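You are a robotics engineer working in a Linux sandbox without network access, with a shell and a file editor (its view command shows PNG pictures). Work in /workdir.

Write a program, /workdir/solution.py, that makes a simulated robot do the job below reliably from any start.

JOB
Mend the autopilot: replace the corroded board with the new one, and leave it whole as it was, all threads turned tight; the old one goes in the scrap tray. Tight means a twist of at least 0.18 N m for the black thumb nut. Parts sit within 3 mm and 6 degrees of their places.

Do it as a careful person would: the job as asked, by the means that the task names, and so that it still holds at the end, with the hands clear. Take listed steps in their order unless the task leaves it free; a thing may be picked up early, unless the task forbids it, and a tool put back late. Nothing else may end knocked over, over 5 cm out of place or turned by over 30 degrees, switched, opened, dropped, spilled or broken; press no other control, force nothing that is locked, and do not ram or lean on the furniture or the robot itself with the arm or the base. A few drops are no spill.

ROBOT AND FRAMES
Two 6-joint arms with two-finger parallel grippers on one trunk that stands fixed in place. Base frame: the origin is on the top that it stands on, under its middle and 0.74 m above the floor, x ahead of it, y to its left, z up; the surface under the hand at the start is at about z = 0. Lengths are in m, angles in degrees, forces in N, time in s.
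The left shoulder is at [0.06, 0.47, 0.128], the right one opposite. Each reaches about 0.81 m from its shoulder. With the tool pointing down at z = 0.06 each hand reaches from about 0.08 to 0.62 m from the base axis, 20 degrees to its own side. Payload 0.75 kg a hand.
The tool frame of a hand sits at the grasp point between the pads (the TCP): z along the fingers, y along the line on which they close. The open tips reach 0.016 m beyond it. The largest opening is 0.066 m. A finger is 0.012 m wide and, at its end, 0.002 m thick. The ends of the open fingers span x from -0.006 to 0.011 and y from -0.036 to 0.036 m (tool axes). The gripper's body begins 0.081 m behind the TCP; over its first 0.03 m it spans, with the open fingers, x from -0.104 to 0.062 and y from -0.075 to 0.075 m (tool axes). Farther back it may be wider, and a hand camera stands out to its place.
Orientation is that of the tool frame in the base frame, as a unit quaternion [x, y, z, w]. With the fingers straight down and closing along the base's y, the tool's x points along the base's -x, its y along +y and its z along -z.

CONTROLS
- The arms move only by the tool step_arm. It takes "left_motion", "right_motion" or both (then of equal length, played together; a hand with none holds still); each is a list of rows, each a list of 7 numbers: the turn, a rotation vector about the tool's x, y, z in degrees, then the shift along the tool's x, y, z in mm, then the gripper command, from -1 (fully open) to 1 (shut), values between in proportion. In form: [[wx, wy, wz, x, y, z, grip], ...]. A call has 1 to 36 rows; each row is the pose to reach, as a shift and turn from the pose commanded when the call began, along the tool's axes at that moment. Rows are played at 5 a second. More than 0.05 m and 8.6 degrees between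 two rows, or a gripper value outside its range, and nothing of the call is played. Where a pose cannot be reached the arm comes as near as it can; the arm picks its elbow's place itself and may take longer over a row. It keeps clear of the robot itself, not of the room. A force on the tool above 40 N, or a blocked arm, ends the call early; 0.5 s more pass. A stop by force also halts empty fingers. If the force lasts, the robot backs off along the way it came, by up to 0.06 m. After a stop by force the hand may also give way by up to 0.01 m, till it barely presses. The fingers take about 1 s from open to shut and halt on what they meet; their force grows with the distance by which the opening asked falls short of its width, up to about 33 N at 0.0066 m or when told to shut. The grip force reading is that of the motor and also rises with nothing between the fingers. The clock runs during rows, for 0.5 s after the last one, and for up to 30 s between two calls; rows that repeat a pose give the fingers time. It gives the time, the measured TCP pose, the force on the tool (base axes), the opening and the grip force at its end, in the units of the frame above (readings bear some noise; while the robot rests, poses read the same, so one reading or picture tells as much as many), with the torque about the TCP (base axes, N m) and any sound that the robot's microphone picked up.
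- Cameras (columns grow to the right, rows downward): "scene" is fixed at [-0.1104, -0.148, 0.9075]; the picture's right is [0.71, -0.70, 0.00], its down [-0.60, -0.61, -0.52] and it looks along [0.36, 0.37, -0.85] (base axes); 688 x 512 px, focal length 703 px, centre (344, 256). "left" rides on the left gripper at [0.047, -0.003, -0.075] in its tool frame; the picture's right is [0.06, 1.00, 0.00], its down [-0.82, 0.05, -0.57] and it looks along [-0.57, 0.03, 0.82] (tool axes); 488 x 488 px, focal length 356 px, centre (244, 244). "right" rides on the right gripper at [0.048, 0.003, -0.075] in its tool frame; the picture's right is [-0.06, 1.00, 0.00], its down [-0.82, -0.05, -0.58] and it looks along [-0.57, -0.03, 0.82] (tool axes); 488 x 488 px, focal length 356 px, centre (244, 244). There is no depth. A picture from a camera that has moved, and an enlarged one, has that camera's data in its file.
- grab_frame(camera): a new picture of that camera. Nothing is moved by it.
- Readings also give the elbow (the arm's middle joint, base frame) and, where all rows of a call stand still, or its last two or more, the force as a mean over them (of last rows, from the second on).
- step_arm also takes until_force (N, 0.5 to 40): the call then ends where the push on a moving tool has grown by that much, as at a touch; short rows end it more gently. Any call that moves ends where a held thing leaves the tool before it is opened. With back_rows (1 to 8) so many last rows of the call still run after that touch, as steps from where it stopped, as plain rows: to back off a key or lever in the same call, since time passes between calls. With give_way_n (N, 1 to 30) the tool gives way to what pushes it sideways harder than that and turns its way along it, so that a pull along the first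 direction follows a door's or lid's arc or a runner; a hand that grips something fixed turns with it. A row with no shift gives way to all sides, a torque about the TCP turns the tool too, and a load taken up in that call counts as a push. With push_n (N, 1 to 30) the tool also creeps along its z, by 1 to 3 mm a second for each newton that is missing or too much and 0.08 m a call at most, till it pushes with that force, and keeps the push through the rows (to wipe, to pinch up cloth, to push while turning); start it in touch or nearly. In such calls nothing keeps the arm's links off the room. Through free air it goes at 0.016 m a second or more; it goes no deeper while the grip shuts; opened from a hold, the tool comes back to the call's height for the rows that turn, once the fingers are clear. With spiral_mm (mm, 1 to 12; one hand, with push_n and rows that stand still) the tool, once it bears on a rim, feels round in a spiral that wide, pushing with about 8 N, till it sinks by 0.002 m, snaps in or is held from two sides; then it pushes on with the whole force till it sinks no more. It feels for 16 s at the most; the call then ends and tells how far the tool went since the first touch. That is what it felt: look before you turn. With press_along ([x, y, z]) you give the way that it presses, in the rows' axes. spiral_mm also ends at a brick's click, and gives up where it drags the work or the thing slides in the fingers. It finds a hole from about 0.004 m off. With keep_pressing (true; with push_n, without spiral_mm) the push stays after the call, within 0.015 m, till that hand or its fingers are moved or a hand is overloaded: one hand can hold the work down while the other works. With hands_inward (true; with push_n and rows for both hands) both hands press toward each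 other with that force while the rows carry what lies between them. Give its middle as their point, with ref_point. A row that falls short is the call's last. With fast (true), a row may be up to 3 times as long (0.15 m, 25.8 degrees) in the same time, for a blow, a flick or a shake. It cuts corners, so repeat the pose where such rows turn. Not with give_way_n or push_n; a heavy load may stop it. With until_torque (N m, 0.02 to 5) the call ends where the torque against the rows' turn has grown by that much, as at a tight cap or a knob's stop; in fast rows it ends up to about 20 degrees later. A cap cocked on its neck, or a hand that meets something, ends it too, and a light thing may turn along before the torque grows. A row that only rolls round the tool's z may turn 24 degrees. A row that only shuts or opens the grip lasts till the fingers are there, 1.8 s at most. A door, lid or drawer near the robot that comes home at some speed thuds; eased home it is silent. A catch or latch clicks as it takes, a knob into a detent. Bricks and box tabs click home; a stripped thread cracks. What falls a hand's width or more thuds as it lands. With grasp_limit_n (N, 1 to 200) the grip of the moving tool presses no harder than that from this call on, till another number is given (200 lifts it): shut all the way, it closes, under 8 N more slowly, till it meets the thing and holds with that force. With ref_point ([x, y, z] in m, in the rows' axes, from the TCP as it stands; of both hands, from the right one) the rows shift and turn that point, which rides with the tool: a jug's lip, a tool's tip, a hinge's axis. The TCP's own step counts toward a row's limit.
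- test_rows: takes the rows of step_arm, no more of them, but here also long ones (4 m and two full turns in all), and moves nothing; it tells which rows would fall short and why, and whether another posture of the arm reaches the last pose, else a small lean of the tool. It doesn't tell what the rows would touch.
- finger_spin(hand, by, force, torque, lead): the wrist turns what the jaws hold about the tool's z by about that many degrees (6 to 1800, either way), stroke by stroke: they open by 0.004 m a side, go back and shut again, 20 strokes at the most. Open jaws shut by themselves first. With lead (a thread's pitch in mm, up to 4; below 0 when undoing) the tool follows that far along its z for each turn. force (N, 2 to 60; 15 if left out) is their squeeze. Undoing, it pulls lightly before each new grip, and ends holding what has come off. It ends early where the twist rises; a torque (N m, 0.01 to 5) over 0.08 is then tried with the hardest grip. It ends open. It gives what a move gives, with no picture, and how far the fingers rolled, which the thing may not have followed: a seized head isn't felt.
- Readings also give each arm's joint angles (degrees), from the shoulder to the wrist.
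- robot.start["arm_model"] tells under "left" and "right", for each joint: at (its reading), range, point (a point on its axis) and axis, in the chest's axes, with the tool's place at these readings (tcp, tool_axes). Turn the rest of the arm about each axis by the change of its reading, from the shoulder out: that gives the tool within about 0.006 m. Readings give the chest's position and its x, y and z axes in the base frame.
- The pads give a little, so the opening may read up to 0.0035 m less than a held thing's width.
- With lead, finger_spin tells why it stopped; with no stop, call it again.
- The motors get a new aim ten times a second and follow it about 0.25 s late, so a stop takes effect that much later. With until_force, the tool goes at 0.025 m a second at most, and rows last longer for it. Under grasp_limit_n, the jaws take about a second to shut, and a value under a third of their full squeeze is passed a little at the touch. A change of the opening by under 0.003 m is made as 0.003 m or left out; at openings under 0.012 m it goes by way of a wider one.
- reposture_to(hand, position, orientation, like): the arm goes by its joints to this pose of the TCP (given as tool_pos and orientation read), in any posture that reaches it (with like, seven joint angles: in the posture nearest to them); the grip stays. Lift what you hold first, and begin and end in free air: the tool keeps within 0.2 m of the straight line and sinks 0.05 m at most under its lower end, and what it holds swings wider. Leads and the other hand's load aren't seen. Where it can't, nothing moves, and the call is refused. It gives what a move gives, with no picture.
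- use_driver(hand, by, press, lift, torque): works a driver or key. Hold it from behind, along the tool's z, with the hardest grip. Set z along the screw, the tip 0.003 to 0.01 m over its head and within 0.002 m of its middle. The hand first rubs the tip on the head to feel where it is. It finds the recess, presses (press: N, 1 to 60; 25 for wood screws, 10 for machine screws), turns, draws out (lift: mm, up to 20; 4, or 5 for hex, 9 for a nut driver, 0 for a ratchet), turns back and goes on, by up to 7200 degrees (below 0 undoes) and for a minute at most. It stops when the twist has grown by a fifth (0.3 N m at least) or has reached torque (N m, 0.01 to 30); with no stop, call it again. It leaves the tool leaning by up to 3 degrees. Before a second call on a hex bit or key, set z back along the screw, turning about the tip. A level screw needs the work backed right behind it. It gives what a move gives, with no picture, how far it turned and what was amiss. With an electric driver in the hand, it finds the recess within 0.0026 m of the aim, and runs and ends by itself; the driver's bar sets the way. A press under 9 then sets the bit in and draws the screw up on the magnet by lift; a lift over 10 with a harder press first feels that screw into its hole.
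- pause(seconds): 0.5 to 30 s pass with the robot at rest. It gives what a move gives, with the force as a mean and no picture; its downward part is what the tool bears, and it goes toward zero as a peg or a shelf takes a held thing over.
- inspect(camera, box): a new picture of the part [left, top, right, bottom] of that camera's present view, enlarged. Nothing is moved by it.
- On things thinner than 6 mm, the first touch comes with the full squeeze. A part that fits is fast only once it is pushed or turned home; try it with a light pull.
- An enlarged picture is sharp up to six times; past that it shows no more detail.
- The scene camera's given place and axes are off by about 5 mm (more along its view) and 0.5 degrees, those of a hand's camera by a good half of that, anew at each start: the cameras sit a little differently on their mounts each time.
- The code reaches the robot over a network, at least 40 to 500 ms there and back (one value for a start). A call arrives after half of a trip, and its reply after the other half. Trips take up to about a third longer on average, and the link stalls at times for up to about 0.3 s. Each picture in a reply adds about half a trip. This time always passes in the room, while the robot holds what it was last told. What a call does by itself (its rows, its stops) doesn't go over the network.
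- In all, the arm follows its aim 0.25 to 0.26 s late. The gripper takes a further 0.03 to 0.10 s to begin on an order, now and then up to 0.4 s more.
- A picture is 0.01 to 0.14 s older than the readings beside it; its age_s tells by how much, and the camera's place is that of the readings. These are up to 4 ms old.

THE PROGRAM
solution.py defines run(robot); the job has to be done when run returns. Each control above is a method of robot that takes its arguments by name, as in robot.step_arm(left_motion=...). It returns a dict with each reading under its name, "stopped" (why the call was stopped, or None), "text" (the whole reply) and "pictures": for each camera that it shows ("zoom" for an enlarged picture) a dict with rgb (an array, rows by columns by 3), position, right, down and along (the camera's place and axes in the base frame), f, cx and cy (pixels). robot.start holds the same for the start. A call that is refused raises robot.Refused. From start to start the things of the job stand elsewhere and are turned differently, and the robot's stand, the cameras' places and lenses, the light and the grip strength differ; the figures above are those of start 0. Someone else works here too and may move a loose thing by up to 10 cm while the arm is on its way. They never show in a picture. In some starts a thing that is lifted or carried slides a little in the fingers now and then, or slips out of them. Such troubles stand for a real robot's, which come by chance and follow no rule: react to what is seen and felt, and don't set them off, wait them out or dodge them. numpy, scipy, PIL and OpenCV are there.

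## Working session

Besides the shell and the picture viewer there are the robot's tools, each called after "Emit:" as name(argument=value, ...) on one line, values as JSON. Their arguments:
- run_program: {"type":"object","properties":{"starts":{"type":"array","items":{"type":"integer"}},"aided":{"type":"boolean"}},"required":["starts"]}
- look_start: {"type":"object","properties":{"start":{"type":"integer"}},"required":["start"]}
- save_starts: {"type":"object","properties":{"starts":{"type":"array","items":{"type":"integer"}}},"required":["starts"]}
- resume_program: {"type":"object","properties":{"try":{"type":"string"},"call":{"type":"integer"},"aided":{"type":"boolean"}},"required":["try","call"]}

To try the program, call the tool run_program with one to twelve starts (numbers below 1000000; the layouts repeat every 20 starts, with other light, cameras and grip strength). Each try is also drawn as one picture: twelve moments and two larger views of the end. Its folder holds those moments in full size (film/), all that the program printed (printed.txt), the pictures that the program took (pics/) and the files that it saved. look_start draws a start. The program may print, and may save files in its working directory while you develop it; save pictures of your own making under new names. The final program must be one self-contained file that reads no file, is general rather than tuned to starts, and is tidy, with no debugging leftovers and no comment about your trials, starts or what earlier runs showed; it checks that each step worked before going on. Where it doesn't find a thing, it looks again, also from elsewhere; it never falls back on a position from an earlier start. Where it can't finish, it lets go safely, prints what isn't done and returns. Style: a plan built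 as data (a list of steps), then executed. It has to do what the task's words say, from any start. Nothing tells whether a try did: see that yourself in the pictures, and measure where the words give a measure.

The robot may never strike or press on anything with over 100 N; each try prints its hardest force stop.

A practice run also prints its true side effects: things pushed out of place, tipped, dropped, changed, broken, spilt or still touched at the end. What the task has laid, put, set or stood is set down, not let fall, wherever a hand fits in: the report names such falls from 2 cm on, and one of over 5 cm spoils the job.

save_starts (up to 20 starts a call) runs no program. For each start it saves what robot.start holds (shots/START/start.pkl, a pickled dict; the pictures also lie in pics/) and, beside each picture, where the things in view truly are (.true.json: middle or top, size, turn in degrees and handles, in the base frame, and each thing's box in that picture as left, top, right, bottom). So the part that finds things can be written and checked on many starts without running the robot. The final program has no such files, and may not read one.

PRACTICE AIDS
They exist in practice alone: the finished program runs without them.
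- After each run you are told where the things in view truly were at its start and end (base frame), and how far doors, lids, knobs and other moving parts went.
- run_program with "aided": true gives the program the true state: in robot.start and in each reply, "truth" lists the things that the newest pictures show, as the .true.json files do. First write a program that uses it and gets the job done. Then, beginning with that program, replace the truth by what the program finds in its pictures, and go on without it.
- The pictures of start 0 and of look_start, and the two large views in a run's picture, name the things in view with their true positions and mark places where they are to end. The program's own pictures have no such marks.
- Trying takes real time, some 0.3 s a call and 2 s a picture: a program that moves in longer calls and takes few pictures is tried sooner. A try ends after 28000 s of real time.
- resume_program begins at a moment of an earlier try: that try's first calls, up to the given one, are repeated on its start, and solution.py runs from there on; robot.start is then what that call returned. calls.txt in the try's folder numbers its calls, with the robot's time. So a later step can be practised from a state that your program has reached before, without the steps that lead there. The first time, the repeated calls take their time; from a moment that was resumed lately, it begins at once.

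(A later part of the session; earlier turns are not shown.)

Emit:
run_program(starts=[112,113,114,115,116,117,118,119,120,121,122,123])

```text
start 112: the program ran to its end; ended at 926 s after 374 calls; force stops 0; side effects: none; picture: runs/026_start112/film.png
truly, at the start (base frame, m): autopilot cover middle [0.31, 0.0, 0.07], turned -90.0 degrees; new board middle [0.148, -0.216, 0.038], turned -96.0 degrees; black thumb nut middle [0.31, 0.076, 0.112], turned -90.0 degrees; black thumb nut middle [0.31, -0.076, 0.112], turned -90.0 degrees; scrap tray top [0.22, 0.231, 0.004], turned -92.0 degrees; scrap tray middle [0.22, 0.231, 0.018], turned -92.0 degrees; leaflet middle [0.555, -0.021, 0.133], turned -110.0 degrees; board stand middle [0.148, -0.216, 0.008], turned -96.0 degrees
truly, at the end (base frame, m): autopilot cover middle [0.31, 0.001, 0.07], turned -90.0 degrees; black thumb nut middle [0.31, 0.076, 0.112], turned -73.0 degrees; black thumb nut middle [0.31, -0.076, 0.112], turned -40.0 degrees; corroded board middle [0.22, 0.227, 0.037], turned -92.0 degrees; scrap tray top [0.221, 0.23, 0.004], turned -92.0 degrees; scrap tray middle [0.221, 0.23, 0.018], turned -92.0 degrees; board stand middle [0.148, -0.216, 0.008], turned -96.0 degrees
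find the things
undo the left nut
lay the left nut aside
undo the right nut
lay the right nut aside
lift off the cover
lift off the bar
pick out the corroded board
put the corroded board in the tray
see which way round the new board stands
plug in the new board
put the bar back
  the bar slipped out of the fingers
put the cover back
screw the right nut on tight
screw the left nut on tight
take the hands clear
The autopilot is mended.

start 113: the program ran to its end; ended at 799 s after 353 calls; force stops 0; side effects: none; picture: runs/026_start113/film.png
truly, at the start (base frame, m): autopilot cover middle [0.36, 0.0, 0.07], turned -90.0 degrees; new board middle [0.198, -0.177, 0.038], turned -72.0 degrees; black thumb nut middle [0.36, 0.076, 0.112], turned -90.0 degrees; black thumb nut middle [0.36, -0.076, 0.112], turned -90.0 degrees; scrap tray top [0.161, 0.21, 0.004], turned -102.0 degrees; board stand middle [0.198, -0.177, 0.008], turned -72.0 degrees; leaflet middle [0.6, -0.137, 0.133], turned -107.0 degrees; scrap tray middle [0.161, 0.21, 0.018], turned -102.0 degrees
truly, at the end (base frame, m): autopilot cover middle [0.36, -0.001, 0.07], turned -90.0 degrees; black thumb nut middle [0.36, 0.076, 0.112], turned -37.0 degrees; black thumb nut middle [0.36, -0.076, 0.112], turned -79.0 degrees; corroded board middle [0.164, 0.208, 0.037], turned -102.0 degrees; scrap tray top [0.162, 0.209, 0.004], turned -102.0 degrees; scrap tray middle [0.162, 0.209, 0.018], turned -102.0 degrees; board stand middle [0.198, -0.177, 0.008], turned -72.0 degrees
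find the things
undo the left nut
lay the left nut aside
undo the right nut
lay the right nut aside
lift off the cover
lift off the bar
pick out the corroded board
put the corroded board in the tray
see which way round the new board stands
plug in the new board
put the bar back
put the cover back
  the cover isn't where it was
screw the right nut on tight
screw the left nut on tight
take the hands clear
The autopilot is mended.

start 114: the program ran to its end; ended at 834 s after 380 calls; force stops 0; side effects: none; picture: runs/026_start114/film.png
truly, at the start (base frame, m): autopilot cover middle [0.31, 0.15, 0.07], turned -90.0 degrees; new board middle [0.361, -0.025, 0.038], turned -95.0 degrees; black thumb nut middle [0.31, 0.226, 0.112], turned -90.0 degrees; black thumb nut middle [0.31, 0.074, 0.112], turned -90.0 degrees; scrap tray top [0.313, 0.49, 0.004], turned -64.0 degrees; scrap tray middle [0.313, 0.49, 0.018], turned -64.0 degrees; leaflet middle [0.587, 0.193, 0.133], turned -85.0 degrees
truly, at the end (base frame, m): autopilot cover middle [0.31, 0.15, 0.07], turned -90.0 degrees; black thumb nut middle [0.31, 0.226, 0.112], turned 58.0 degrees; black thumb nut middle [0.31, 0.074, 0.112], turned -104.0 degrees; corroded board middle [0.313, 0.494, 0.037], turned -154.0 degrees; scrap tray top [0.313, 0.49, 0.004], turned -64.0 degrees; scrap tray middle [0.313, 0.49, 0.018], turned -64.0 degrees; leaflet middle [0.587, 0.193, 0.133], turned -85.0 degrees
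find the things
undo the left nut
lay the left nut aside
undo the right nut
lay the right nut aside
lift off the cover
lift off the bar
pick out the corroded board
put the corroded board in the tray
see which way round the new board stands
plug in the new board
put the bar back
put the cover back
screw the right nut on tight
screw the left nut on tight
take the hands clear
The autopilot is mended.

start 115: the program ran to its end; ended at 803 s after 354 calls; force stops 0; side effects: none; picture: runs/026_start115/film.png
truly, at the start (base frame, m): autopilot cover middle [0.36, 0.05, 0.07], turned -90.0 degrees; new board middle [0.366, -0.162, 0.038], turned -99.0 degrees; black thumb nut middle [0.36, 0.126, 0.112], turned -90.0 degrees; black thumb nut middle [0.36, -0.026, 0.112], turned -90.0 degrees; scrap tray top [0.234, 0.302, 0.004], turned -113.0 degrees; board stand middle [0.366, -0.162, 0.008], turned -99.0 degrees; scrap tray middle [0.234, 0.302, 0.018], turned -113.0 degrees; leaflet middle [0.614, 0.133, 0.133], turned -81.0 degrees
truly, at the end (base frame, m): autopilot cover middle [0.361, 0.051, 0.07], turned -90.0 degrees; black thumb nut middle [0.36, 0.126, 0.112], turned -40.0 degrees; black thumb nut middle [0.36, -0.026, 0.112], turned -15.0 degrees; corroded board middle [0.236, 0.303, 0.037], turned -67.0 degrees; scrap tray top [0.235, 0.302, 0.004], turned -112.0 degrees; scrap tray middle [0.235, 0.302, 0.018], turned -112.0 degrees; board stand middle [0.366, -0.163, 0.008], turned -100.0 degrees
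find the things
undo the left nut
lay the left nut aside
undo the right nut
lay the right nut aside
lift off the cover
lift off the bar
pick out the corroded board
put the corroded board in the tray
see which way round the new board stands
plug in the new board
put the bar back
put the cover back
screw the right nut on tight
screw the left nut on tight
take the hands clear
The autopilot is mended.

start 116: the program ran to its end; ended at 942 s after 350 calls; force stops 0; side effects: none; picture: runs/026_start116/film.png
truly, at the start (base frame, m): autopilot cover middle [0.21, 0.0, 0.07], turned -90.0 degrees; new board middle [0.28, -0.262, 0.038], turned -61.0 degrees; black thumb nut middle [0.21, 0.076, 0.112], turned -90.0 degrees; black thumb nut middle [0.21, -0.076, 0.112], turned -90.0 degrees; scrap tray top [0.182, 0.235, 0.004], turned -129.0 degrees; leaflet middle [0.437, 0.121, 0.133], turned -104.0 degrees; board stand middle [0.28, -0.262, 0.008], turned -61.0 degrees; scrap tray middle [0.182, 0.235, 0.018], turned -129.0 degrees
truly, at the end (base frame, m): autopilot cover middle [0.21, 0.001, 0.07], turned -90.0 degrees; black thumb nut middle [0.21, 0.076, 0.112], turned 2.0 degrees; black thumb nut middle [0.21, -0.076, 0.112], turned 27.0 degrees; corroded board middle [0.183, 0.236, 0.037], turned -83.0 degrees; scrap tray top [0.183, 0.235, 0.004], turned -129.0 degrees; board stand middle [0.28, -0.262, 0.008], turned -61.0 degrees; scrap tray middle [0.183, 0.235, 0.018], turned -129.0 degrees; leaflet middle [0.437, 0.121, 0.133], turned -104.0 degrees
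find the things
undo the left nut
lay the left nut aside
undo the right nut
lay the right nut aside
lift off the cover
lift off the bar
pick out the corroded board
put the corroded board in the tray
see which way round the new board stands
plug in the new board
put the bar back
put the cover back
screw the right nut on tight
screw the left nut on tight
take the hands clear
The autopilot is mended.

start 117: the program ran to its end; ended at 848 s after 352 calls; force stops 0; side effects: none; picture: runs/026_start117/film.png
truly, at the start (base frame, m): autopilot cover middle [0.21, 0.0, 0.07], turned -90.0 degrees; new board middle [0.267, -0.187, 0.038], turned -52.0 degrees; black thumb nut middle [0.21, 0.076, 0.112], turned -90.0 degrees; black thumb nut middle [0.21, -0.076, 0.112], turned -90.0 degrees; scrap tray top [0.12, 0.226, 0.004], turned -51.0 degrees; leaflet middle [0.48, -0.019, 0.133], turned -85.0 degrees; board stand middle [0.267, -0.187, 0.008], turned -52.0 degrees; scrap tray middle [0.12, 0.226, 0.018], turned -51.0 degrees
truly, at the end (base frame, m): autopilot cover middle [0.211, 0.0, 0.07], turned -90.0 degrees; black thumb nut middle [0.21, 0.076, 0.112], turned 28.0 degrees; black thumb nut middle [0.21, -0.076, 0.112], turned 26.0 degrees; corroded board middle [0.122, 0.225, 0.037], turned -96.0 degrees; scrap tray top [0.121, 0.226, 0.004], turned -51.0 degrees; board stand middle [0.267, -0.187, 0.008], turned -52.0 degrees; scrap tray middle [0.121, 0.226, 0.018], turned -51.0 degrees
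find the things
undo the left nut
lay the left nut aside
undo the right nut
lay the right nut aside
lift off the cover
lift off the bar
pick out the corroded board
put the corroded board in the tray
see which way round the new board stands
  the stand isn't where it was
plug in the new board
put the bar back
put the cover back
screw the right nut on tight
screw the left nut on tight
take the hands clear
The autopilot is mended.

start 118: the program ran to its end; ended at 821 s after 349 calls; force stops 0; side effects: none; picture: runs/026_start118/film.png
truly, at the start (base frame, m): autopilot cover middle [0.36, 0.05, 0.07], turned -90.0 degrees; new board middle [0.301, -0.198, 0.038], turned -113.0 degrees; black thumb nut middle [0.36, 0.126, 0.112], turned -90.0 degrees; black thumb nut middle [0.36, -0.026, 0.112], turned -90.0 degrees; scrap tray top [0.224, 0.274, 0.004], turned -54.0 degrees; board stand middle [0.301, -0.198, 0.008], turned -113.0 degrees; scrap tray middle [0.224, 0.274, 0.018], turned -54.0 degrees; leaflet middle [0.613, 0.097, 0.133], turned -95.0 degrees
truly, at the end (base frame, m): autopilot cover middle [0.361, 0.049, 0.07], turned -90.0 degrees; black thumb nut middle [0.36, 0.126, 0.112], turned -44.0 degrees; black thumb nut middle [0.36, -0.026, 0.112], turned -78.0 degrees; corroded board middle [0.223, 0.273, 0.037], turned 156.0 degrees; scrap tray top [0.224, 0.274, 0.004], turned -54.0 degrees; scrap tray middle [0.224, 0.274, 0.018], turned -54.0 degrees; board stand middle [0.301, -0.198, 0.008], turned -113.0 degrees
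find the things
undo the left nut
lay the left nut aside
undo the right nut
lay the right nut aside
lift off the cover
lift off the bar
pick out the corroded board
put the corroded board in the tray
see which way round the new board stands
plug in the new board
put the bar back
put the cover back
screw the right nut on tight
screw the left nut on tight
take the hands clear
The autopilot is mended.

start 119: the program ran to its end; ended at 832 s after 358 calls; force stops 0; side effects: none; picture: runs/026_start119/film.png
truly, at the start (base frame, m): autopilot cover middle [0.36, -0.05, 0.07], turned -90.0 degrees; new board middle [0.21, -0.249, 0.038], turned -75.0 degrees; black thumb nut middle [0.36, 0.026, 0.112], turned -90.0 degrees; black thumb nut middle [0.36, -0.126, 0.112], turned -90.0 degrees; scrap tray top [0.349, 0.328, 0.004], turned -91.0 degrees; board stand middle [0.21, -0.249, 0.008], turned -75.0 degrees; scrap tray middle [0.349, 0.328, 0.018], turned -91.0 degrees; leaflet middle [0.584, 0.006, 0.133], turned -77.0 degrees
truly, at the end (base frame, m): autopilot cover middle [0.361, -0.049, 0.07], turned -90.0 degrees; black thumb nut middle [0.36, 0.026, 0.112], turned -50.0 degrees; black thumb nut middle [0.36, -0.126, 0.112], turned -28.0 degrees; corroded board middle [0.355, 0.327, 0.037], turned -77.0 degrees; scrap tray top [0.349, 0.328, 0.004], turned -92.0 degrees; scrap tray middle [0.349, 0.328, 0.018], turned -92.0 degrees; board stand middle [0.21, -0.249, 0.008], turned -75.0 degrees
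find the things
undo the left nut
lay the left nut aside
undo the right nut
lay the right nut aside
lift off the cover
lift off the bar
pick out the corroded board
put the corroded board in the tray
see which way round the new board stands
plug in the new board
put the bar back
put the cover back
screw the right nut on tight
screw the left nut on tight
take the hands clear
The autopilot is mended.

start 120: the program ran to its end; ended at 865 s after 364 calls; force stops 0; side effects: none; picture: runs/026_start120/film.png
truly, at the start (base frame, m): autopilot cover middle [0.36, 0.05, 0.07], turned -90.0 degrees; new board middle [0.283, -0.166, 0.038], turned -73.0 degrees; black thumb nut middle [0.36, 0.126, 0.112], turned -90.0 degrees; black thumb nut middle [0.36, -0.026, 0.112], turned -90.0 degrees; scrap tray top [0.276, 0.384, 0.004], turned -70.0 degrees; board stand middle [0.283, -0.166, 0.008], turned -73.0 degrees; scrap tray middle [0.276, 0.384, 0.018], turned -70.0 degrees; leaflet middle [0.602, 0.049, 0.133], turned -109.0 degrees
truly, at the end (base frame, m): autopilot cover middle [0.36, 0.051, 0.07], turned -90.0 degrees; black thumb nut middle [0.36, 0.126, 0.112], turned -32.0 degrees; black thumb nut middle [0.36, -0.026, 0.112], turned 165.0 degrees; corroded board middle [0.275, 0.385, 0.037], turned -39.0 degrees; scrap tray top [0.277, 0.384, 0.004], turned -70.0 degrees; scrap tray middle [0.277, 0.384, 0.018], turned -70.0 degrees; board stand middle [0.283, -0.167, 0.008], turned -73.0 degrees
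find the things
undo the left nut
lay the left nut aside
undo the right nut
lay the right nut aside
lift off the cover
lift off the bar
pick out the corroded board
put the corroded board in the tray
see which way round the new board stands
plug in the new board
put the bar back
put the cover back
screw the right nut on tight
screw the left nut on tight
take the hands clear
The autopilot is mended.

start 121: the program ran to its end; ended at 840 s after 375 calls; force stops 0; side effects: none; picture: runs/026_start121/film.png
truly, at the start (base frame, m): autopilot cover middle [0.31, 0.0, 0.07], turned -90.0 degrees; new board middle [0.241, -0.271, 0.038], turned -101.0 degrees; black thumb nut middle [0.31, 0.076, 0.112], turned -90.0 degrees; black thumb nut middle [0.31, -0.076, 0.112], turned -90.0 degrees; scrap tray top [0.133, 0.239, 0.004], turned -66.0 degrees; leaflet middle [0.52, -0.122, 0.133], turned -77.0 degrees; board stand middle [0.241, -0.271, 0.008], turned -101.0 degrees; scrap tray middle [0.133, 0.239, 0.018], turned -66.0 degrees
truly, at the end (base frame, m): autopilot cover middle [0.31, -0.001, 0.07], turned -90.0 degrees; black thumb nut middle [0.31, 0.076, 0.112], turned 48.0 degrees; black thumb nut middle [0.31, -0.076, 0.112], turned -49.0 degrees; corroded board middle [0.134, 0.24, 0.037], turned 129.0 degrees; scrap tray top [0.133, 0.239, 0.004], turned -66.0 degrees; board stand middle [0.241, -0.271, 0.008], turned -101.0 degrees; scrap tray middle [0.133, 0.239, 0.018], turned -66.0 degrees; leaflet middle [0.52, -0.122, 0.133], turned -77.0 degrees
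find the things
undo the left nut
lay the left nut aside
undo the right nut
lay the right nut aside
lift off the cover
lift off the bar
pick out the corroded board
put the corroded board in the tray
see which way round the new board stands
plug in the new board
put the bar back
put the cover back
screw the right nut on tight
screw the left nut on tight
  the left nut isn't where it was
  the left nut can't be brought to its place in this grip
take the hands clear
The autopilot is mended.

start 122: the program ran to its end; ended at 916 s after 358 calls; force stops 0; side effects: none; picture: runs/026_start122/film.png
truly, at the start (base frame, m): autopilot cover middle [0.36, 0.0, 0.07], turned -90.0 degrees; new board middle [0.339, -0.262, 0.038], turned -82.0 degrees; black thumb nut middle [0.36, 0.076, 0.112], turned -90.0 degrees; black thumb nut middle [0.36, -0.076, 0.112], turned -90.0 degrees; scrap tray top [0.38, 0.313, 0.004], turned -67.0 degrees; board stand middle [0.339, -0.262, 0.008], turned -82.0 degrees; scrap tray middle [0.38, 0.313, 0.018], turned -67.0 degrees; leaflet middle [0.666, 0.103, 0.133], turned -97.0 degrees
truly, at the end (base frame, m): autopilot cover middle [0.361, 0.0, 0.07], turned -90.0 degrees; black thumb nut middle [0.36, 0.076, 0.112], turned -33.0 degrees; black thumb nut middle [0.36, -0.076, 0.112], turned -75.0 degrees; corroded board middle [0.383, 0.312, 0.037], turned -67.0 degrees; scrap tray top [0.382, 0.313, 0.004], turned -67.0 degrees; scrap tray middle [0.382, 0.313, 0.018], turned -67.0 degrees; board stand middle [0.338, -0.262, 0.008], turned -82.0 degrees
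find the things
undo the left nut
lay the left nut aside
undo the right nut
lay the right nut aside
lift off the cover
lift off the bar
pick out the corroded board
put the corroded board in the tray
see which way round the new board stands
plug in the new board
put the bar back
  the bar isn't where it was
put the cover back
screw the right nut on tight
screw the left nut on tight
take the hands clear
The autopilot is mended.

start 123: the program ran to its end; ended at 907 s after 366 calls; force stops 0; side effects: none; picture: runs/026_start123/film.png
truly, at the start (base frame, m): autopilot cover middle [0.31, 0.0, 0.07], turned -90.0 degrees; new board middle [0.175, -0.212, 0.038], turned -115.0 degrees; black thumb nut middle [0.31, 0.076, 0.112], turned -90.0 degrees; black thumb nut middle [0.31, -0.076, 0.112], turned -90.0 degrees; scrap tray top [0.153, 0.261, 0.004], turned -97.0 degrees; leaflet middle [0.572, -0.051, 0.133], turned -89.0 degrees; board stand middle [0.175, -0.212, 0.008], turned -115.0 degrees; scrap tray middle [0.153, 0.261, 0.018], turned -97.0 degrees
truly, at the end (base frame, m): autopilot cover middle [0.31, 0.0, 0.07], turned -90.0 degrees; black thumb nut middle [0.31, 0.076, 0.112], turned -107.0 degrees; black thumb nut middle [0.31, -0.076, 0.112], turned -83.0 degrees; corroded board middle [0.153, 0.261, 0.037], turned 128.0 degrees; scrap tray top [0.153, 0.261, 0.004], turned -97.0 degrees; scrap tray middle [0.153, 0.261, 0.018], turned -97.0 degrees; board stand middle [0.175, -0.212, 0.008], turned -115.0 degrees
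find the things
undo the left nut
lay the left nut aside
undo the right nut
lay the right nut aside
lift off the cover
lift off the bar
pick out the corroded board
put the corroded board in the tray
see which way round the new board stands
plug in the new board
put the bar back
put the cover back
screw the right nut on tight
screw the left nut on tight
take the hands clear
The autopilot is mended.
```

```bash
cd /workdir && awk '$2>480 && $2<640' runs/026_start112/calls.txt | tr '\n' ';'; echo; ls runs/026_start112/pics | grep png | tr '\n' ' '
```

```text
192 480.3 s step_arm;193 482.3 s step_arm;194 484.4 s step_arm;195 486.4 s step_arm;196 488.6 s step_arm;197 490.4 s step_arm;198 492.2 s step_arm;199 494.0 s step_arm;200 495.4 s step_arm;201 498.1 s step_arm;202 499.4 s step_arm;203 499.7 s grab_frame;204 500.7 s grab_frame;205 508.0 s step_arm;206 513.2 s step_arm;207 513.5 s grab_frame;208 515.4 s step_arm;209 517.8 s step_arm;210 518.1 s grab_frame;211 521.0 s step_arm;212 523.0 s step_arm;213 524.4 s step_arm;214 526.8 s step_arm;215 528.5 s step_arm;216 530.3 s step_arm;217 532.0 s step_arm;218 534.5 s step_arm;219 539.5 s step_arm;220 540.9 s step_arm;221 541.2 s grab_frame;222 546.4 s step_arm;223 546.7 s grab_frame;224 548.5 s step_arm;225 551.0 s step_arm;226 551.3 s grab_frame;227 554.1 s step_arm;228 555.5 s step_arm;229 558.1 s step_arm;230 563.2 s step_arm;231 563.6 s grab_frame;232 566.2 s step_arm;233 566.5 s grab_frame;234 569.2 s step_arm;235 571.2 s step_arm;236 573.2 s step_arm;237 576.0 s step_arm;238 577.8 s step_arm;239 579.2 s step_arm;240 581.6 s step_arm;241 583.2 s step_arm;242 583.5 s grab_frame;243 584.5 s grab_frame;244 591.3 s step_arm;245 595.2 s step_arm;246 595.5 s grab_frame;247 597.6 s step_arm;248 600.1 s step_arm;249 600.4 s grab_frame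;250 603.6 s step_arm;251 605.1 s step_arm;252 607.5 s step_arm;253 614.4 s step_arm;254 614.7 s grab_frame;255 617.3 s step_arm;256 619.3 s step_arm;257 626.1 s step_arm;258 627.9 s step_arm;259 629.3 s step_arm;260 631.7 s step_arm;261 633.1 s step_arm;262 633.5 s grab_frame;263 635.5 s grab_frame;
000_left.png 000_right.png 000_scene.png 005_scene.png 006_left.png 007_right.png 008_scene.png 011_left.png 015_left.png 067_left.png 075_left.png 076_scene.png 080_right.png 084_right.png 127_right.png 134_right.png 136_scene.png 138_right.png 141_right.png 149_right.png 156_right.png 157_scene.png 160_left.png 163_left.png 169_left.png 176_left.png 177_scene.png 180_right.png 181_scene.png 184_left.png 187_left.png 193_left.png 200_left.png 201_scene.png 204_right.png 205_scene.png 206_right.png 209_right.png 214_right.png 216_right.png 224_right.png 230_right.png 243_right.png 244_scene.png 247_left.png 250_left.png 262_left.png 264_left.png 267_left.png 273_left.png 275_left.png 284_left.png 285_scene.png 288_right.png 291_right.png 296_right.png 305_right.png 306_scene.png 308_right.png 311_right.png 316_right.png 318_right.png 362_right.png 363_scene.png 367_left.png 370_left.png 375_left.png 377_left.png 420_left.png 421_scene.png 
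```

Emit:
run_program(starts=[1204,2305,3406,4507,5608,6709,7810,8911,9012,10113,11214,12315])

```text
start 1204: the program ran to its end; ended at 782 s after 345 calls; force stops 0; side effects: none; picture: runs/027_start1204/film.png
truly, at the start (base frame, m): autopilot cover middle [0.36, 0.05, 0.07], turned -90.0 degrees; new board middle [0.288, -0.207, 0.038], turned -73.0 degrees; black thumb nut middle [0.36, 0.126, 0.112], turned -90.0 degrees; black thumb nut middle [0.36, -0.026, 0.112], turned -90.0 degrees; scrap tray top [0.247, 0.332, 0.004], turned -119.0 degrees; board stand middle [0.288, -0.207, 0.008], turned -73.0 degrees; scrap tray middle [0.247, 0.332, 0.018], turned -119.0 degrees; leaflet middle [0.587, 0.12, 0.133], turned -103.0 degrees
truly, at the end (base frame, m): autopilot cover middle [0.36, 0.05, 0.07], turned -90.0 degrees; black thumb nut middle [0.36, 0.126, 0.112], turned -17.0 degrees; black thumb nut middle [0.36, -0.026, 0.112], turned -22.0 degrees; corroded board middle [0.245, 0.33, 0.037], turned -60.0 degrees; scrap tray top [0.247, 0.332, 0.004], turned -119.0 degrees; scrap tray middle [0.247, 0.332, 0.018], turned -119.0 degrees; board stand middle [0.288, -0.207, 0.008], turned -73.0 degrees
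find the things
undo the left nut
lay the left nut aside
undo the right nut
lay the right nut aside
lift off the cover
lift off the bar
pick out the corroded board
put the corroded board in the tray
see which way round the new board stands
plug in the new board
put the bar back
put the cover back
screw the right nut on tight
screw the left nut on tight
take the hands clear
The autopilot is mended.

start 2305: the program ran to its end; ended at 831 s after 355 calls; force stops 0; side effects: none; picture: runs/027_start2305/film.png
truly, at the start (base frame, m): autopilot cover middle [0.36, 0.15, 0.07], turned -90.0 degrees; new board middle [0.271, -0.071, 0.038], turned -75.0 degrees; black thumb nut middle [0.36, 0.226, 0.112], turned -90.0 degrees; black thumb nut middle [0.36, 0.074, 0.112], turned -90.0 degrees; scrap tray top [0.253, 0.368, 0.004], turned -116.0 degrees; scrap tray middle [0.253, 0.368, 0.018], turned -116.0 degrees
truly, at the end (base frame, m): autopilot cover middle [0.36, 0.15, 0.07], turned -90.0 degrees; black thumb nut middle [0.36, 0.226, 0.112], turned -33.0 degrees; black thumb nut middle [0.36, 0.074, 0.112], turned -79.0 degrees; corroded board middle [0.253, 0.369, 0.037], turned 170.0 degrees; scrap tray top [0.253, 0.368, 0.004], turned -116.0 degrees; scrap tray middle [0.253, 0.368, 0.018], turned -116.0 degrees; board stand middle [0.271, -0.071, 0.008], turned -75.0 degrees
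find the things
undo the left nut
lay the left nut aside
undo the right nut
lay the right nut aside
lift off the cover
lift off the bar
pick out the corroded board
put the corroded board in the tray
see which way round the new board stands
plug in the new board
put the bar back
put the cover back
screw the right nut on tight
screw the left nut on tight
take the hands clear
The autopilot is mended.

start 3406: the program ran to its end; ended at 821 s after 357 calls; force stops 0; side effects: none; picture: runs/027_start3406/film.png
truly, at the start (base frame, m): autopilot cover middle [0.31, 0.0, 0.07], turned -90.0 degrees; new board middle [0.238, -0.185, 0.038], turned -120.0 degrees; black thumb nut middle [0.31, 0.076, 0.112], turned -90.0 degrees; black thumb nut middle [0.31, -0.076, 0.112], turned -90.0 degrees; board stand middle [0.238, -0.185, 0.008], turned -120.0 degrees; scrap tray middle [0.214, 0.227, 0.018], turned -79.0 degrees; leaflet middle [0.584, -0.098, 0.133], turned -95.0 degrees
truly, at the end (base frame, m): autopilot cover middle [0.309, -0.001, 0.07], turned -90.0 degrees; black thumb nut middle [0.31, 0.076, 0.112], turned -102.0 degrees; black thumb nut middle [0.31, -0.076, 0.112], turned -170.0 degrees; corroded board middle [0.215, 0.225, 0.037], turned 146.0 degrees; scrap tray top [0.215, 0.226, 0.004], turned -79.0 degrees; scrap tray middle [0.215, 0.226, 0.018], turned -79.0 degrees; board stand middle [0.238, -0.186, 0.008], turned -120.0 degrees
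find the things
undo the left nut
lay the left nut aside
undo the right nut
lay the right nut aside
lift off the cover
lift off the bar
pick out the corroded board
put the corroded board in the tray
see which way round the new board stands
plug in the new board
put the bar back
put the cover back
screw the right nut on tight
  the right nut isn't where it was
screw the left nut on tight
take the hands clear
The autopilot is mended.

start 4507: the program ran to its end; ended at 863 s after 347 calls; force stops 0; side effects: none; picture: runs/027_start4507/film.png
truly, at the start (base frame, m): autopilot cover middle [0.21, -0.1, 0.07], turned -90.0 degrees; new board middle [0.05, -0.274, 0.038], turned -83.0 degrees; black thumb nut middle [0.21, -0.024, 0.112], turned -90.0 degrees; black thumb nut middle [0.21, -0.176, 0.112], turned -90.0 degrees; scrap tray top [0.187, 0.279, 0.004], turned -102.0 degrees; leaflet middle [0.472, -0.099, 0.133], turned -78.0 degrees; board stand middle [0.05, -0.274, 0.008], turned -83.0 degrees; scrap tray middle [0.187, 0.279, 0.018], turned -102.0 degrees
truly, at the end (base frame, m): autopilot cover middle [0.21, -0.1, 0.07], turned -90.0 degrees; black thumb nut middle [0.21, -0.024, 0.112], turned 30.0 degrees; black thumb nut middle [0.21, -0.176, 0.112], turned -44.0 degrees; corroded board middle [0.185, 0.277, 0.037], turned -72.0 degrees; scrap tray top [0.187, 0.279, 0.004], turned -102.0 degrees; scrap tray middle [0.187, 0.279, 0.018], turned -102.0 degrees; board stand middle [0.051, -0.275, 0.008], turned -84.0 degrees; leaflet middle [0.472, -0.099, 0.133], turned -78.0 degrees
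find the things
undo the left nut
lay the left nut aside
undo the right nut
lay the right nut aside
lift off the cover
lift off the bar
pick out the corroded board
put the corroded board in the tray
see which way round the new board stands
plug in the new board
put the bar back
put the cover back
screw the right nut on tight
screw the left nut on tight
take the hands clear
The autopilot is mended.

start 5608: the program ran to its end; ended at 801 s after 350 calls; force stops 0; side effects: none; picture: runs/027_start5608/film.png
truly, at the start (base frame, m): autopilot cover middle [0.31, 0.0, 0.07], turned -90.0 degrees; new board middle [0.155, -0.147, 0.038], turned -71.0 degrees; black thumb nut middle [0.31, 0.076, 0.112], turned -90.0 degrees; black thumb nut middle [0.31, -0.076, 0.112], turned -90.0 degrees; scrap tray top [0.097, 0.251, 0.004], turned -95.0 degrees; board stand middle [0.155, -0.147, 0.008], turned -71.0 degrees; leaflet middle [0.583, 0.085, 0.133], turned -96.0 degrees; scrap tray middle [0.097, 0.251, 0.018], turned -95.0 degrees
truly, at the end (base frame, m): autopilot cover middle [0.31, 0.001, 0.07], turned -90.0 degrees; black thumb nut middle [0.31, 0.076, 0.112], turned -105.0 degrees; black thumb nut middle [0.31, -0.076, 0.112], turned -48.0 degrees; corroded board middle [0.095, 0.25, 0.037], turned 115.0 degrees; scrap tray top [0.097, 0.251, 0.004], turned -95.0 degrees; scrap tray middle [0.097, 0.251, 0.018], turned -95.0 degrees; board stand middle [0.155, -0.147, 0.008], turned -71.0 degrees
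find the things
undo the left nut
lay the left nut aside
undo the right nut
lay the right nut aside
lift off the cover
lift off the bar
pick out the corroded board
put the corroded board in the tray
see which way round the new board stands
plug in the new board
put the bar back
put the cover back
screw the right nut on tight
screw the left nut on tight
take the hands clear
The autopilot is mended.

start 6709: the program ran to its end; ended at 908 s after 394 calls; force stops 0; side effects: none; picture: runs/027_start6709/film.png
truly, at the start (base frame, m): autopilot cover middle [0.31, 0.0, 0.07], turned -90.0 degrees; new board middle [0.306, -0.288, 0.038], turned -122.0 degrees; black thumb nut middle [0.31, 0.076, 0.112], turned -90.0 degrees; black thumb nut middle [0.31, -0.076, 0.112], turned -90.0 degrees; scrap tray top [0.279, 0.352, 0.004], turned -111.0 degrees; board stand middle [0.306, -0.288, 0.008], turned -122.0 degrees; leaflet middle [0.569, 0.094, 0.133], turned -97.0 degrees; scrap tray middle [0.279, 0.352, 0.018], turned -111.0 degrees
truly, at the end (base frame, m): autopilot cover middle [0.31, 0.001, 0.07], turned -90.0 degrees; black thumb nut middle [0.31, 0.076, 0.112], turned 18.0 degrees; black thumb nut middle [0.31, -0.076, 0.112], turned -35.0 degrees; corroded board middle [0.278, 0.351, 0.037], turned -51.0 degrees; scrap tray top [0.279, 0.352, 0.004], turned -111.0 degrees; scrap tray middle [0.279, 0.352, 0.018], turned -111.0 degrees; board stand middle [0.306, -0.288, 0.008], turned -122.0 degrees
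find the things
undo the left nut
lay the left nut aside
undo the right nut
lay the right nut aside
lift off the cover
lift off the bar
  the bar slipped out of the fingers
pick out the corroded board
put the corroded board in the tray
see which way round the new board stands
plug in the new board
put the bar back
put the cover back
screw the right nut on tight
screw the left nut on tight
take the hands clear
The autopilot is mended.

start 7810: the program ran to its end; ended at 857 s after 366 calls; force stops 0; side effects: none; picture: runs/027_start7810/film.png
truly, at the start (base frame, m): autopilot cover middle [0.36, 0.0, 0.07], turned -90.0 degrees; new board middle [0.32, -0.209, 0.038], turned -122.0 degrees; black thumb nut middle [0.36, 0.076, 0.112], turned -90.0 degrees; black thumb nut middle [0.36, -0.076, 0.112], turned -90.0 degrees; scrap tray top [0.337, 0.383, 0.004], turned -103.0 degrees; board stand middle [0.32, -0.209, 0.008], turned -122.0 degrees; leaflet middle [0.538, -0.008, 0.133], turned -95.0 degrees; scrap tray middle [0.337, 0.383, 0.018], turned -103.0 degrees
truly, at the end (base frame, m): autopilot cover middle [0.36, 0.001, 0.07], turned -90.0 degrees; black thumb nut middle [0.36, 0.076, 0.112], turned -35.0 degrees; black thumb nut middle [0.36, -0.076, 0.112], turned -49.0 degrees; corroded board middle [0.337, 0.386, 0.037], turned -59.0 degrees; scrap tray top [0.338, 0.383, 0.004], turned -103.0 degrees; scrap tray middle [0.338, 0.383, 0.018], turned -103.0 degrees; board stand middle [0.319, -0.211, 0.008], turned -122.0 degrees
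find the things
undo the left nut
lay the left nut aside
undo the right nut
lay the right nut aside
lift off the cover
lift off the bar
pick out the corroded board
put the corroded board in the tray
see which way round the new board stands
plug in the new board
put the bar back
put the cover back
screw the right nut on tight
screw the left nut on tight
take the hands clear
The autopilot is mended.

start 8911: the program ran to its end; ended at 797 s after 351 calls; force stops 0; side effects: none; picture: runs/027_start8911/film.png
truly, at the start (base frame, m): autopilot cover middle [0.26, -0.05, 0.07], turned -90.0 degrees; new board middle [0.166, -0.295, 0.038], turned -53.0 degrees; black thumb nut middle [0.26, 0.026, 0.112], turned -90.0 degrees; black thumb nut middle [0.26, -0.126, 0.112], turned -90.0 degrees; scrap tray top [0.259, 0.256, 0.004], turned -110.0 degrees; leaflet middle [0.53, 0.078, 0.133], turned -109.0 degrees; scrap tray middle [0.259, 0.256, 0.018], turned -110.0 degrees; board stand middle [0.166, -0.295, 0.008], turned -53.0 degrees
truly, at the end (base frame, m): autopilot cover middle [0.261, -0.049, 0.07], turned -90.0 degrees; black thumb nut middle [0.26, 0.026, 0.112], turned -52.0 degrees; black thumb nut middle [0.26, -0.126, 0.112], turned 17.0 degrees; corroded board middle [0.26, 0.249, 0.037], turned 176.0 degrees; scrap tray top [0.259, 0.256, 0.004], turned -110.0 degrees; scrap tray middle [0.259, 0.256, 0.018], turned -110.0 degrees; board stand middle [0.166, -0.296, 0.008], turned -53.0 degrees
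find the things
undo the left nut
lay the left nut aside
undo the right nut
lay the right nut aside
lift off the cover
lift off the bar
pick out the corroded board
put the corroded board in the tray
see which way round the new board stands
plug in the new board
put the bar back
put the cover back
  the cover isn't where it was
  the cover slipped out of the fingers
screw the right nut on tight
screw the left nut on tight
take the hands clear
The autopilot is mended.

start 9012: the program ran to its end; ended at 851 s after 361 calls; force stops 0; side effects: none; picture: runs/027_start9012/film.png
truly, at the start (base frame, m): autopilot cover middle [0.31, 0.0, 0.07], turned -90.0 degrees; new board middle [0.148, -0.216, 0.038], turned -96.0 degrees; black thumb nut middle [0.31, 0.076, 0.112], turned -90.0 degrees; black thumb nut middle [0.31, -0.076, 0.112], turned -90.0 degrees; scrap tray middle [0.22, 0.231, 0.018], turned -92.0 degrees; leaflet middle [0.555, -0.021, 0.133], turned -110.0 degrees; board stand middle [0.148, -0.216, 0.008], turned -96.0 degrees
truly, at the end (base frame, m): autopilot cover middle [0.31, 0.001, 0.07], turned -90.0 degrees; black thumb nut middle [0.31, 0.076, 0.112], turned -73.0 degrees; black thumb nut middle [0.31, -0.076, 0.112], turned -47.0 degrees; corroded board middle [0.22, 0.229, 0.037], turned -92.0 degrees; scrap tray top [0.221, 0.23, 0.004], turned -92.0 degrees; scrap tray middle [0.221, 0.23, 0.018], turned -92.0 degrees; board stand middle [0.148, -0.215, 0.008], turned -96.0 degrees
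find the things
undo the left nut
lay the left nut aside
undo the right nut
lay the right nut aside
lift off the cover
lift off the bar
pick out the corroded board
put the corroded board in the tray
see which way round the new board stands
plug in the new board
put the bar back
put the cover back
screw the right nut on tight
screw the left nut on tight
take the hands clear
The autopilot is mended.

start 10113: the program ran to its end; ended at 819 s after 359 calls; force stops 0; side effects: none; picture: runs/027_start10113/film.png
truly, at the start (base frame, m): autopilot cover middle [0.36, 0.0, 0.07], turned -90.0 degrees; new board middle [0.198, -0.177, 0.038], turned -72.0 degrees; black thumb nut middle [0.36, 0.076, 0.112], turned -90.0 degrees; black thumb nut middle [0.36, -0.076, 0.112], turned -90.0 degrees; scrap tray top [0.161, 0.21, 0.004], turned -102.0 degrees; board stand middle [0.198, -0.177, 0.008], turned -72.0 degrees; leaflet middle [0.6, -0.137, 0.133], turned -107.0 degrees; scrap tray middle [0.161, 0.21, 0.018], turned -102.0 degrees
truly, at the end (base frame, m): autopilot cover middle [0.36, 0.0, 0.07], turned -91.0 degrees; black thumb nut middle [0.36, 0.076, 0.112], turned -39.0 degrees; black thumb nut middle [0.36, -0.076, 0.112], turned -85.0 degrees; corroded board middle [0.163, 0.208, 0.037], turned -101.0 degrees; scrap tray top [0.162, 0.209, 0.004], turned -102.0 degrees; scrap tray middle [0.162, 0.209, 0.018], turned -102.0 degrees; board stand middle [0.198, -0.178, 0.008], turned -72.0 degrees
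find the things
undo the left nut
lay the left nut aside
undo the right nut
lay the right nut aside
lift off the cover
lift off the bar
pick out the corroded board
put the corroded board in the tray
see which way round the new board stands
plug in the new board
put the bar back
put the cover back
screw the right nut on tight
screw the left nut on tight
take the hands clear
The autopilot is mended.

start 11214: the program ran to its end; ended at 831 s after 346 calls; force stops 0; side effects: none; picture: runs/027_start11214/film.png
truly, at the start (base frame, m): autopilot cover middle [0.31, 0.15, 0.07], turned -90.0 degrees; new board middle [0.361, -0.025, 0.038], turned -95.0 degrees; black thumb nut middle [0.31, 0.226, 0.112], turned -90.0 degrees; black thumb nut middle [0.31, 0.074, 0.112], turned -90.0 degrees; scrap tray top [0.313, 0.49, 0.004], turned -64.0 degrees; scrap tray middle [0.313, 0.49, 0.018], turned -64.0 degrees; leaflet middle [0.587, 0.193, 0.133], turned -85.0 degrees
truly, at the end (base frame, m): autopilot cover middle [0.311, 0.149, 0.07], turned -90.0 degrees; black thumb nut middle [0.31, 0.226, 0.112], turned -33.0 degrees; black thumb nut middle [0.31, 0.074, 0.112], turned -46.0 degrees; corroded board middle [0.315, 0.489, 0.037], turned -19.0 degrees; scrap tray top [0.313, 0.49, 0.004], turned -64.0 degrees; scrap tray middle [0.313, 0.49, 0.018], turned -64.0 degrees; leaflet middle [0.587, 0.193, 0.133], turned -85.0 degrees
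find the things
undo the left nut
lay the left nut aside
undo the right nut
lay the right nut aside
lift off the cover
lift off the bar
pick out the corroded board
put the corroded board in the tray
see which way round the new board stands
plug in the new board
put the bar back
put the cover back
screw the right nut on tight
screw the left nut on tight
take the hands clear
The autopilot is mended.

start 12315: the program ran to its end; ended at 773 s after 310 calls; force stops 0; side effects: none; picture: runs/027_start12315/film.png
truly, at the start (base frame, m): autopilot cover middle [0.36, 0.05, 0.07], turned -90.0 degrees; new board middle [0.366, -0.162, 0.038], turned -99.0 degrees; black thumb nut middle [0.36, 0.126, 0.112], turned -90.0 degrees; black thumb nut middle [0.36, -0.026, 0.112], turned -90.0 degrees; scrap tray middle [0.234, 0.302, 0.018], turned -113.0 degrees; board stand middle [0.366, -0.162, 0.008], turned -99.0 degrees; leaflet middle [0.614, 0.133, 0.133], turned -81.0 degrees
truly, at the end (base frame, m): retaining bar middle [0.359, 0.05, 0.093], turned -90.0 degrees; autopilot cover middle [0.054, 0.195, 0.051], turned 7.0 degrees; compass board middle [0.36, 0.092, 0.053], turned -90.0 degrees; processor board middle [0.36, 0.008, 0.053], turned -90.0 degrees; new board middle [0.36, 0.05, 0.053], turned -90.0 degrees; black thumb nut middle [0.183, 0.046, 0.008], turned -139.0 degrees; black thumb nut middle [0.211, -0.072, 0.008], turned -142.0 degrees; corroded board middle [0.235, 0.303, 0.037], turned 157.0 degrees; scrap tray top [0.234, 0.302, 0.004], turned -113.0 degrees; scrap tray middle [0.234, 0.302, 0.018], turned -113.0 degrees; board stand middle [0.366, -0.163, 0.008], turned -99.0 degrees
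find the things
undo the left nut
lay the left nut aside
undo the right nut
lay the right nut aside
lift off the cover
  the cover slipped out of the fingers
lift off the bar
pick out the corroded board
put the corroded board in the tray
see which way round the new board stands
plug in the new board
put the bar back
put the cover back
  the fingers missed the cover
  the fingers missed the cover
  the fingers missed the cover
  the fingers missed the cover
  the fingers missed the cover
  the fingers missed the cover
  the fingers missed the cover
  the fingers missed the cover
Stopped: 8 tries have failed. Not done: put the cover back; screw the right nut on tight; screw the left nut on tight; take the hands clear
```

View /workdir/runs/027_start12315/film.png

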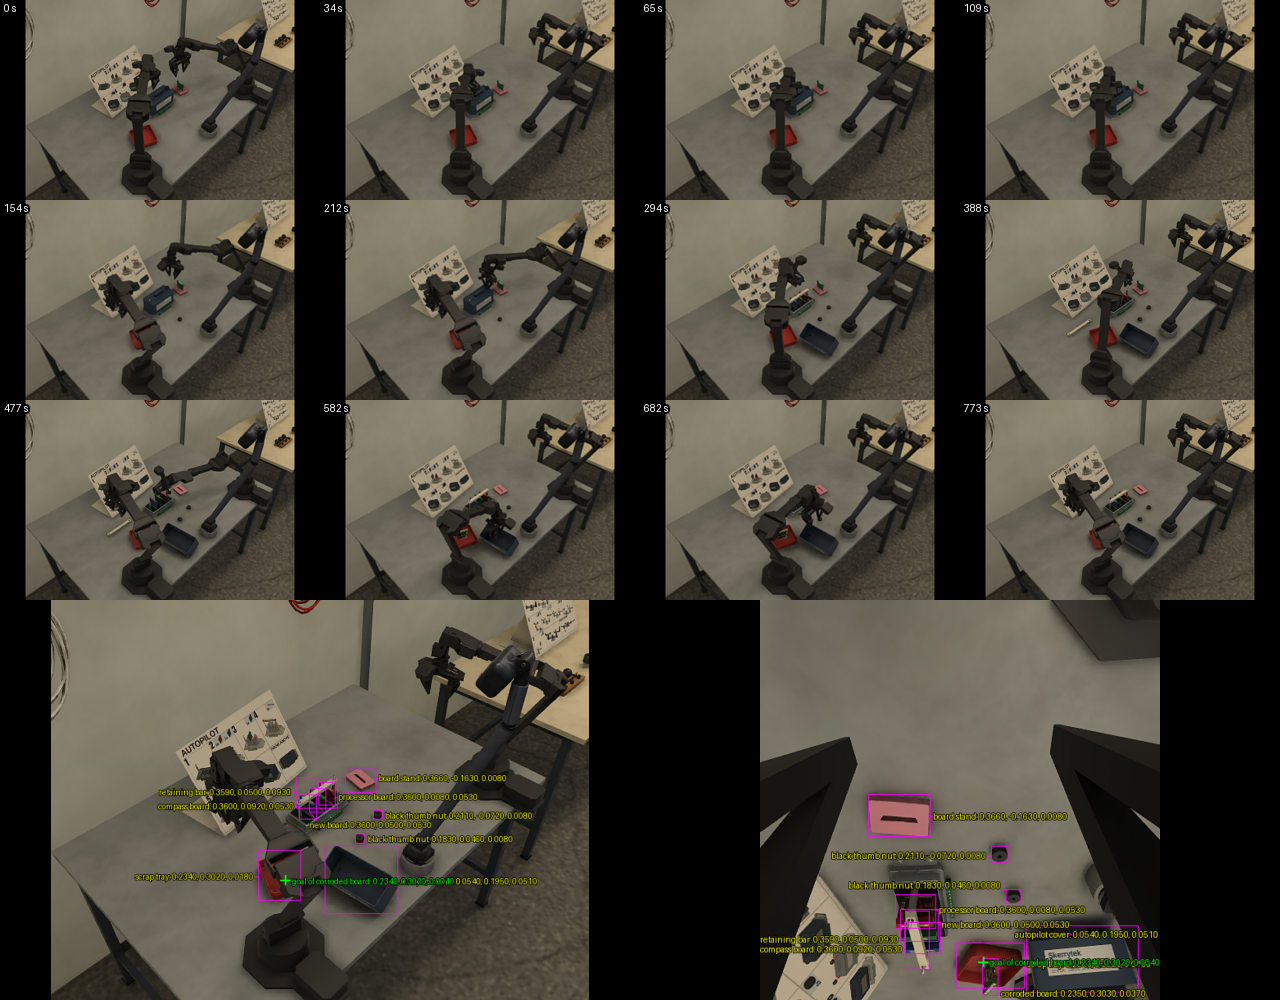

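```bash
cd /workdir; awk '$2>270 && $2<420' runs/027_start12315/calls.txt | tr '\n' ';'; echo; ls runs/027_start12315/pics | grep png | tr '\n' ' '
```

```text
108 275.3 s step_arm;109 275.5 s grab_frame;110 277.1 s step_arm;111 279.7 s step_arm;112 279.9 s grab_frame;113 282.7 s step_arm;114 284.7 s step_arm;115 286.0 s step_arm;116 289.9 s step_arm;117 293.5 s step_arm;118 297.8 s step_arm;119 299.6 s step_arm;120 300.0 s grab_frame;121 307.2 s step_arm;122 307.4 s grab_frame;123 315.6 s step_arm;124 315.8 s grab_frame;125 322.2 s step_arm;126 327.0 s step_arm;127 327.2 s grab_frame;128 333.9 s step_arm;129 338.8 s step_arm;130 339.0 s grab_frame;131 341.8 s grab_frame;132 347.7 s step_arm;133 347.9 s grab_frame;134 349.9 s step_arm;135 352.4 s step_arm;136 352.6 s grab_frame;137 355.4 s step_arm;138 357.3 s step_arm;139 358.7 s step_arm;140 361.6 s step_arm;141 367.5 s step_arm;142 367.7 s grab_frame;143 372.2 s step_arm;144 373.9 s step_arm;145 375.0 s step_arm;146 377.3 s step_arm;147 378.6 s step_arm;148 378.9 s grab_frame;149 379.4 s grab_frame;150 386.7 s step_arm;151 387.0 s grab_frame;152 387.7 s grab_frame;153 388.2 s grab_frame;154 390.1 s step_arm;155 392.6 s step_arm;156 392.8 s grab_frame;157 395.5 s step_arm;158 397.4 s step_arm;159 398.7 s step_arm;160 401.9 s step_arm;161 409.4 s step_arm;162 409.6 s grab_frame;163 412.5 s step_arm;164 416.2 s step_arm;165 417.9 s step_arm;166 419.3 s step_arm;
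000_left.png 000_right.png 000_scene.png 005_scene.png 006_left.png 007_right.png 008_scene.png 011_left.png 015_left.png 068_left.png 075_left.png 076_scene.png 080_right.png 084_right.png 130_right.png 137_right.png 138_scene.png 141_left.png 145_left.png 154_left.png 156_left.png 159_left.png 162_right.png 166_left.png 167_scene.png 169_left.png 172_left.png 179_left.png 185_left.png 186_scene.png 188_left.png 189_scene.png 190_left.png 193_left.png 200_left.png 207_left.png 208_scene.png 211_right.png 212_scene.png 213_right.png 216_right.png 222_right.png 224_right.png 234_right.png 235_scene.png 238_left.png 241_left.png 247_left.png 249_left.png 257_left.png 258_scene.png 260_left.png 263_left.png 274_left.png 277_left.png 287_left.png 290_left.png 299_left.png 302_left.png 311_left.png 314_left.png 323_left.png 326_left.png 334_left.png 338_left.png 346_left.png 349_left.png 
```

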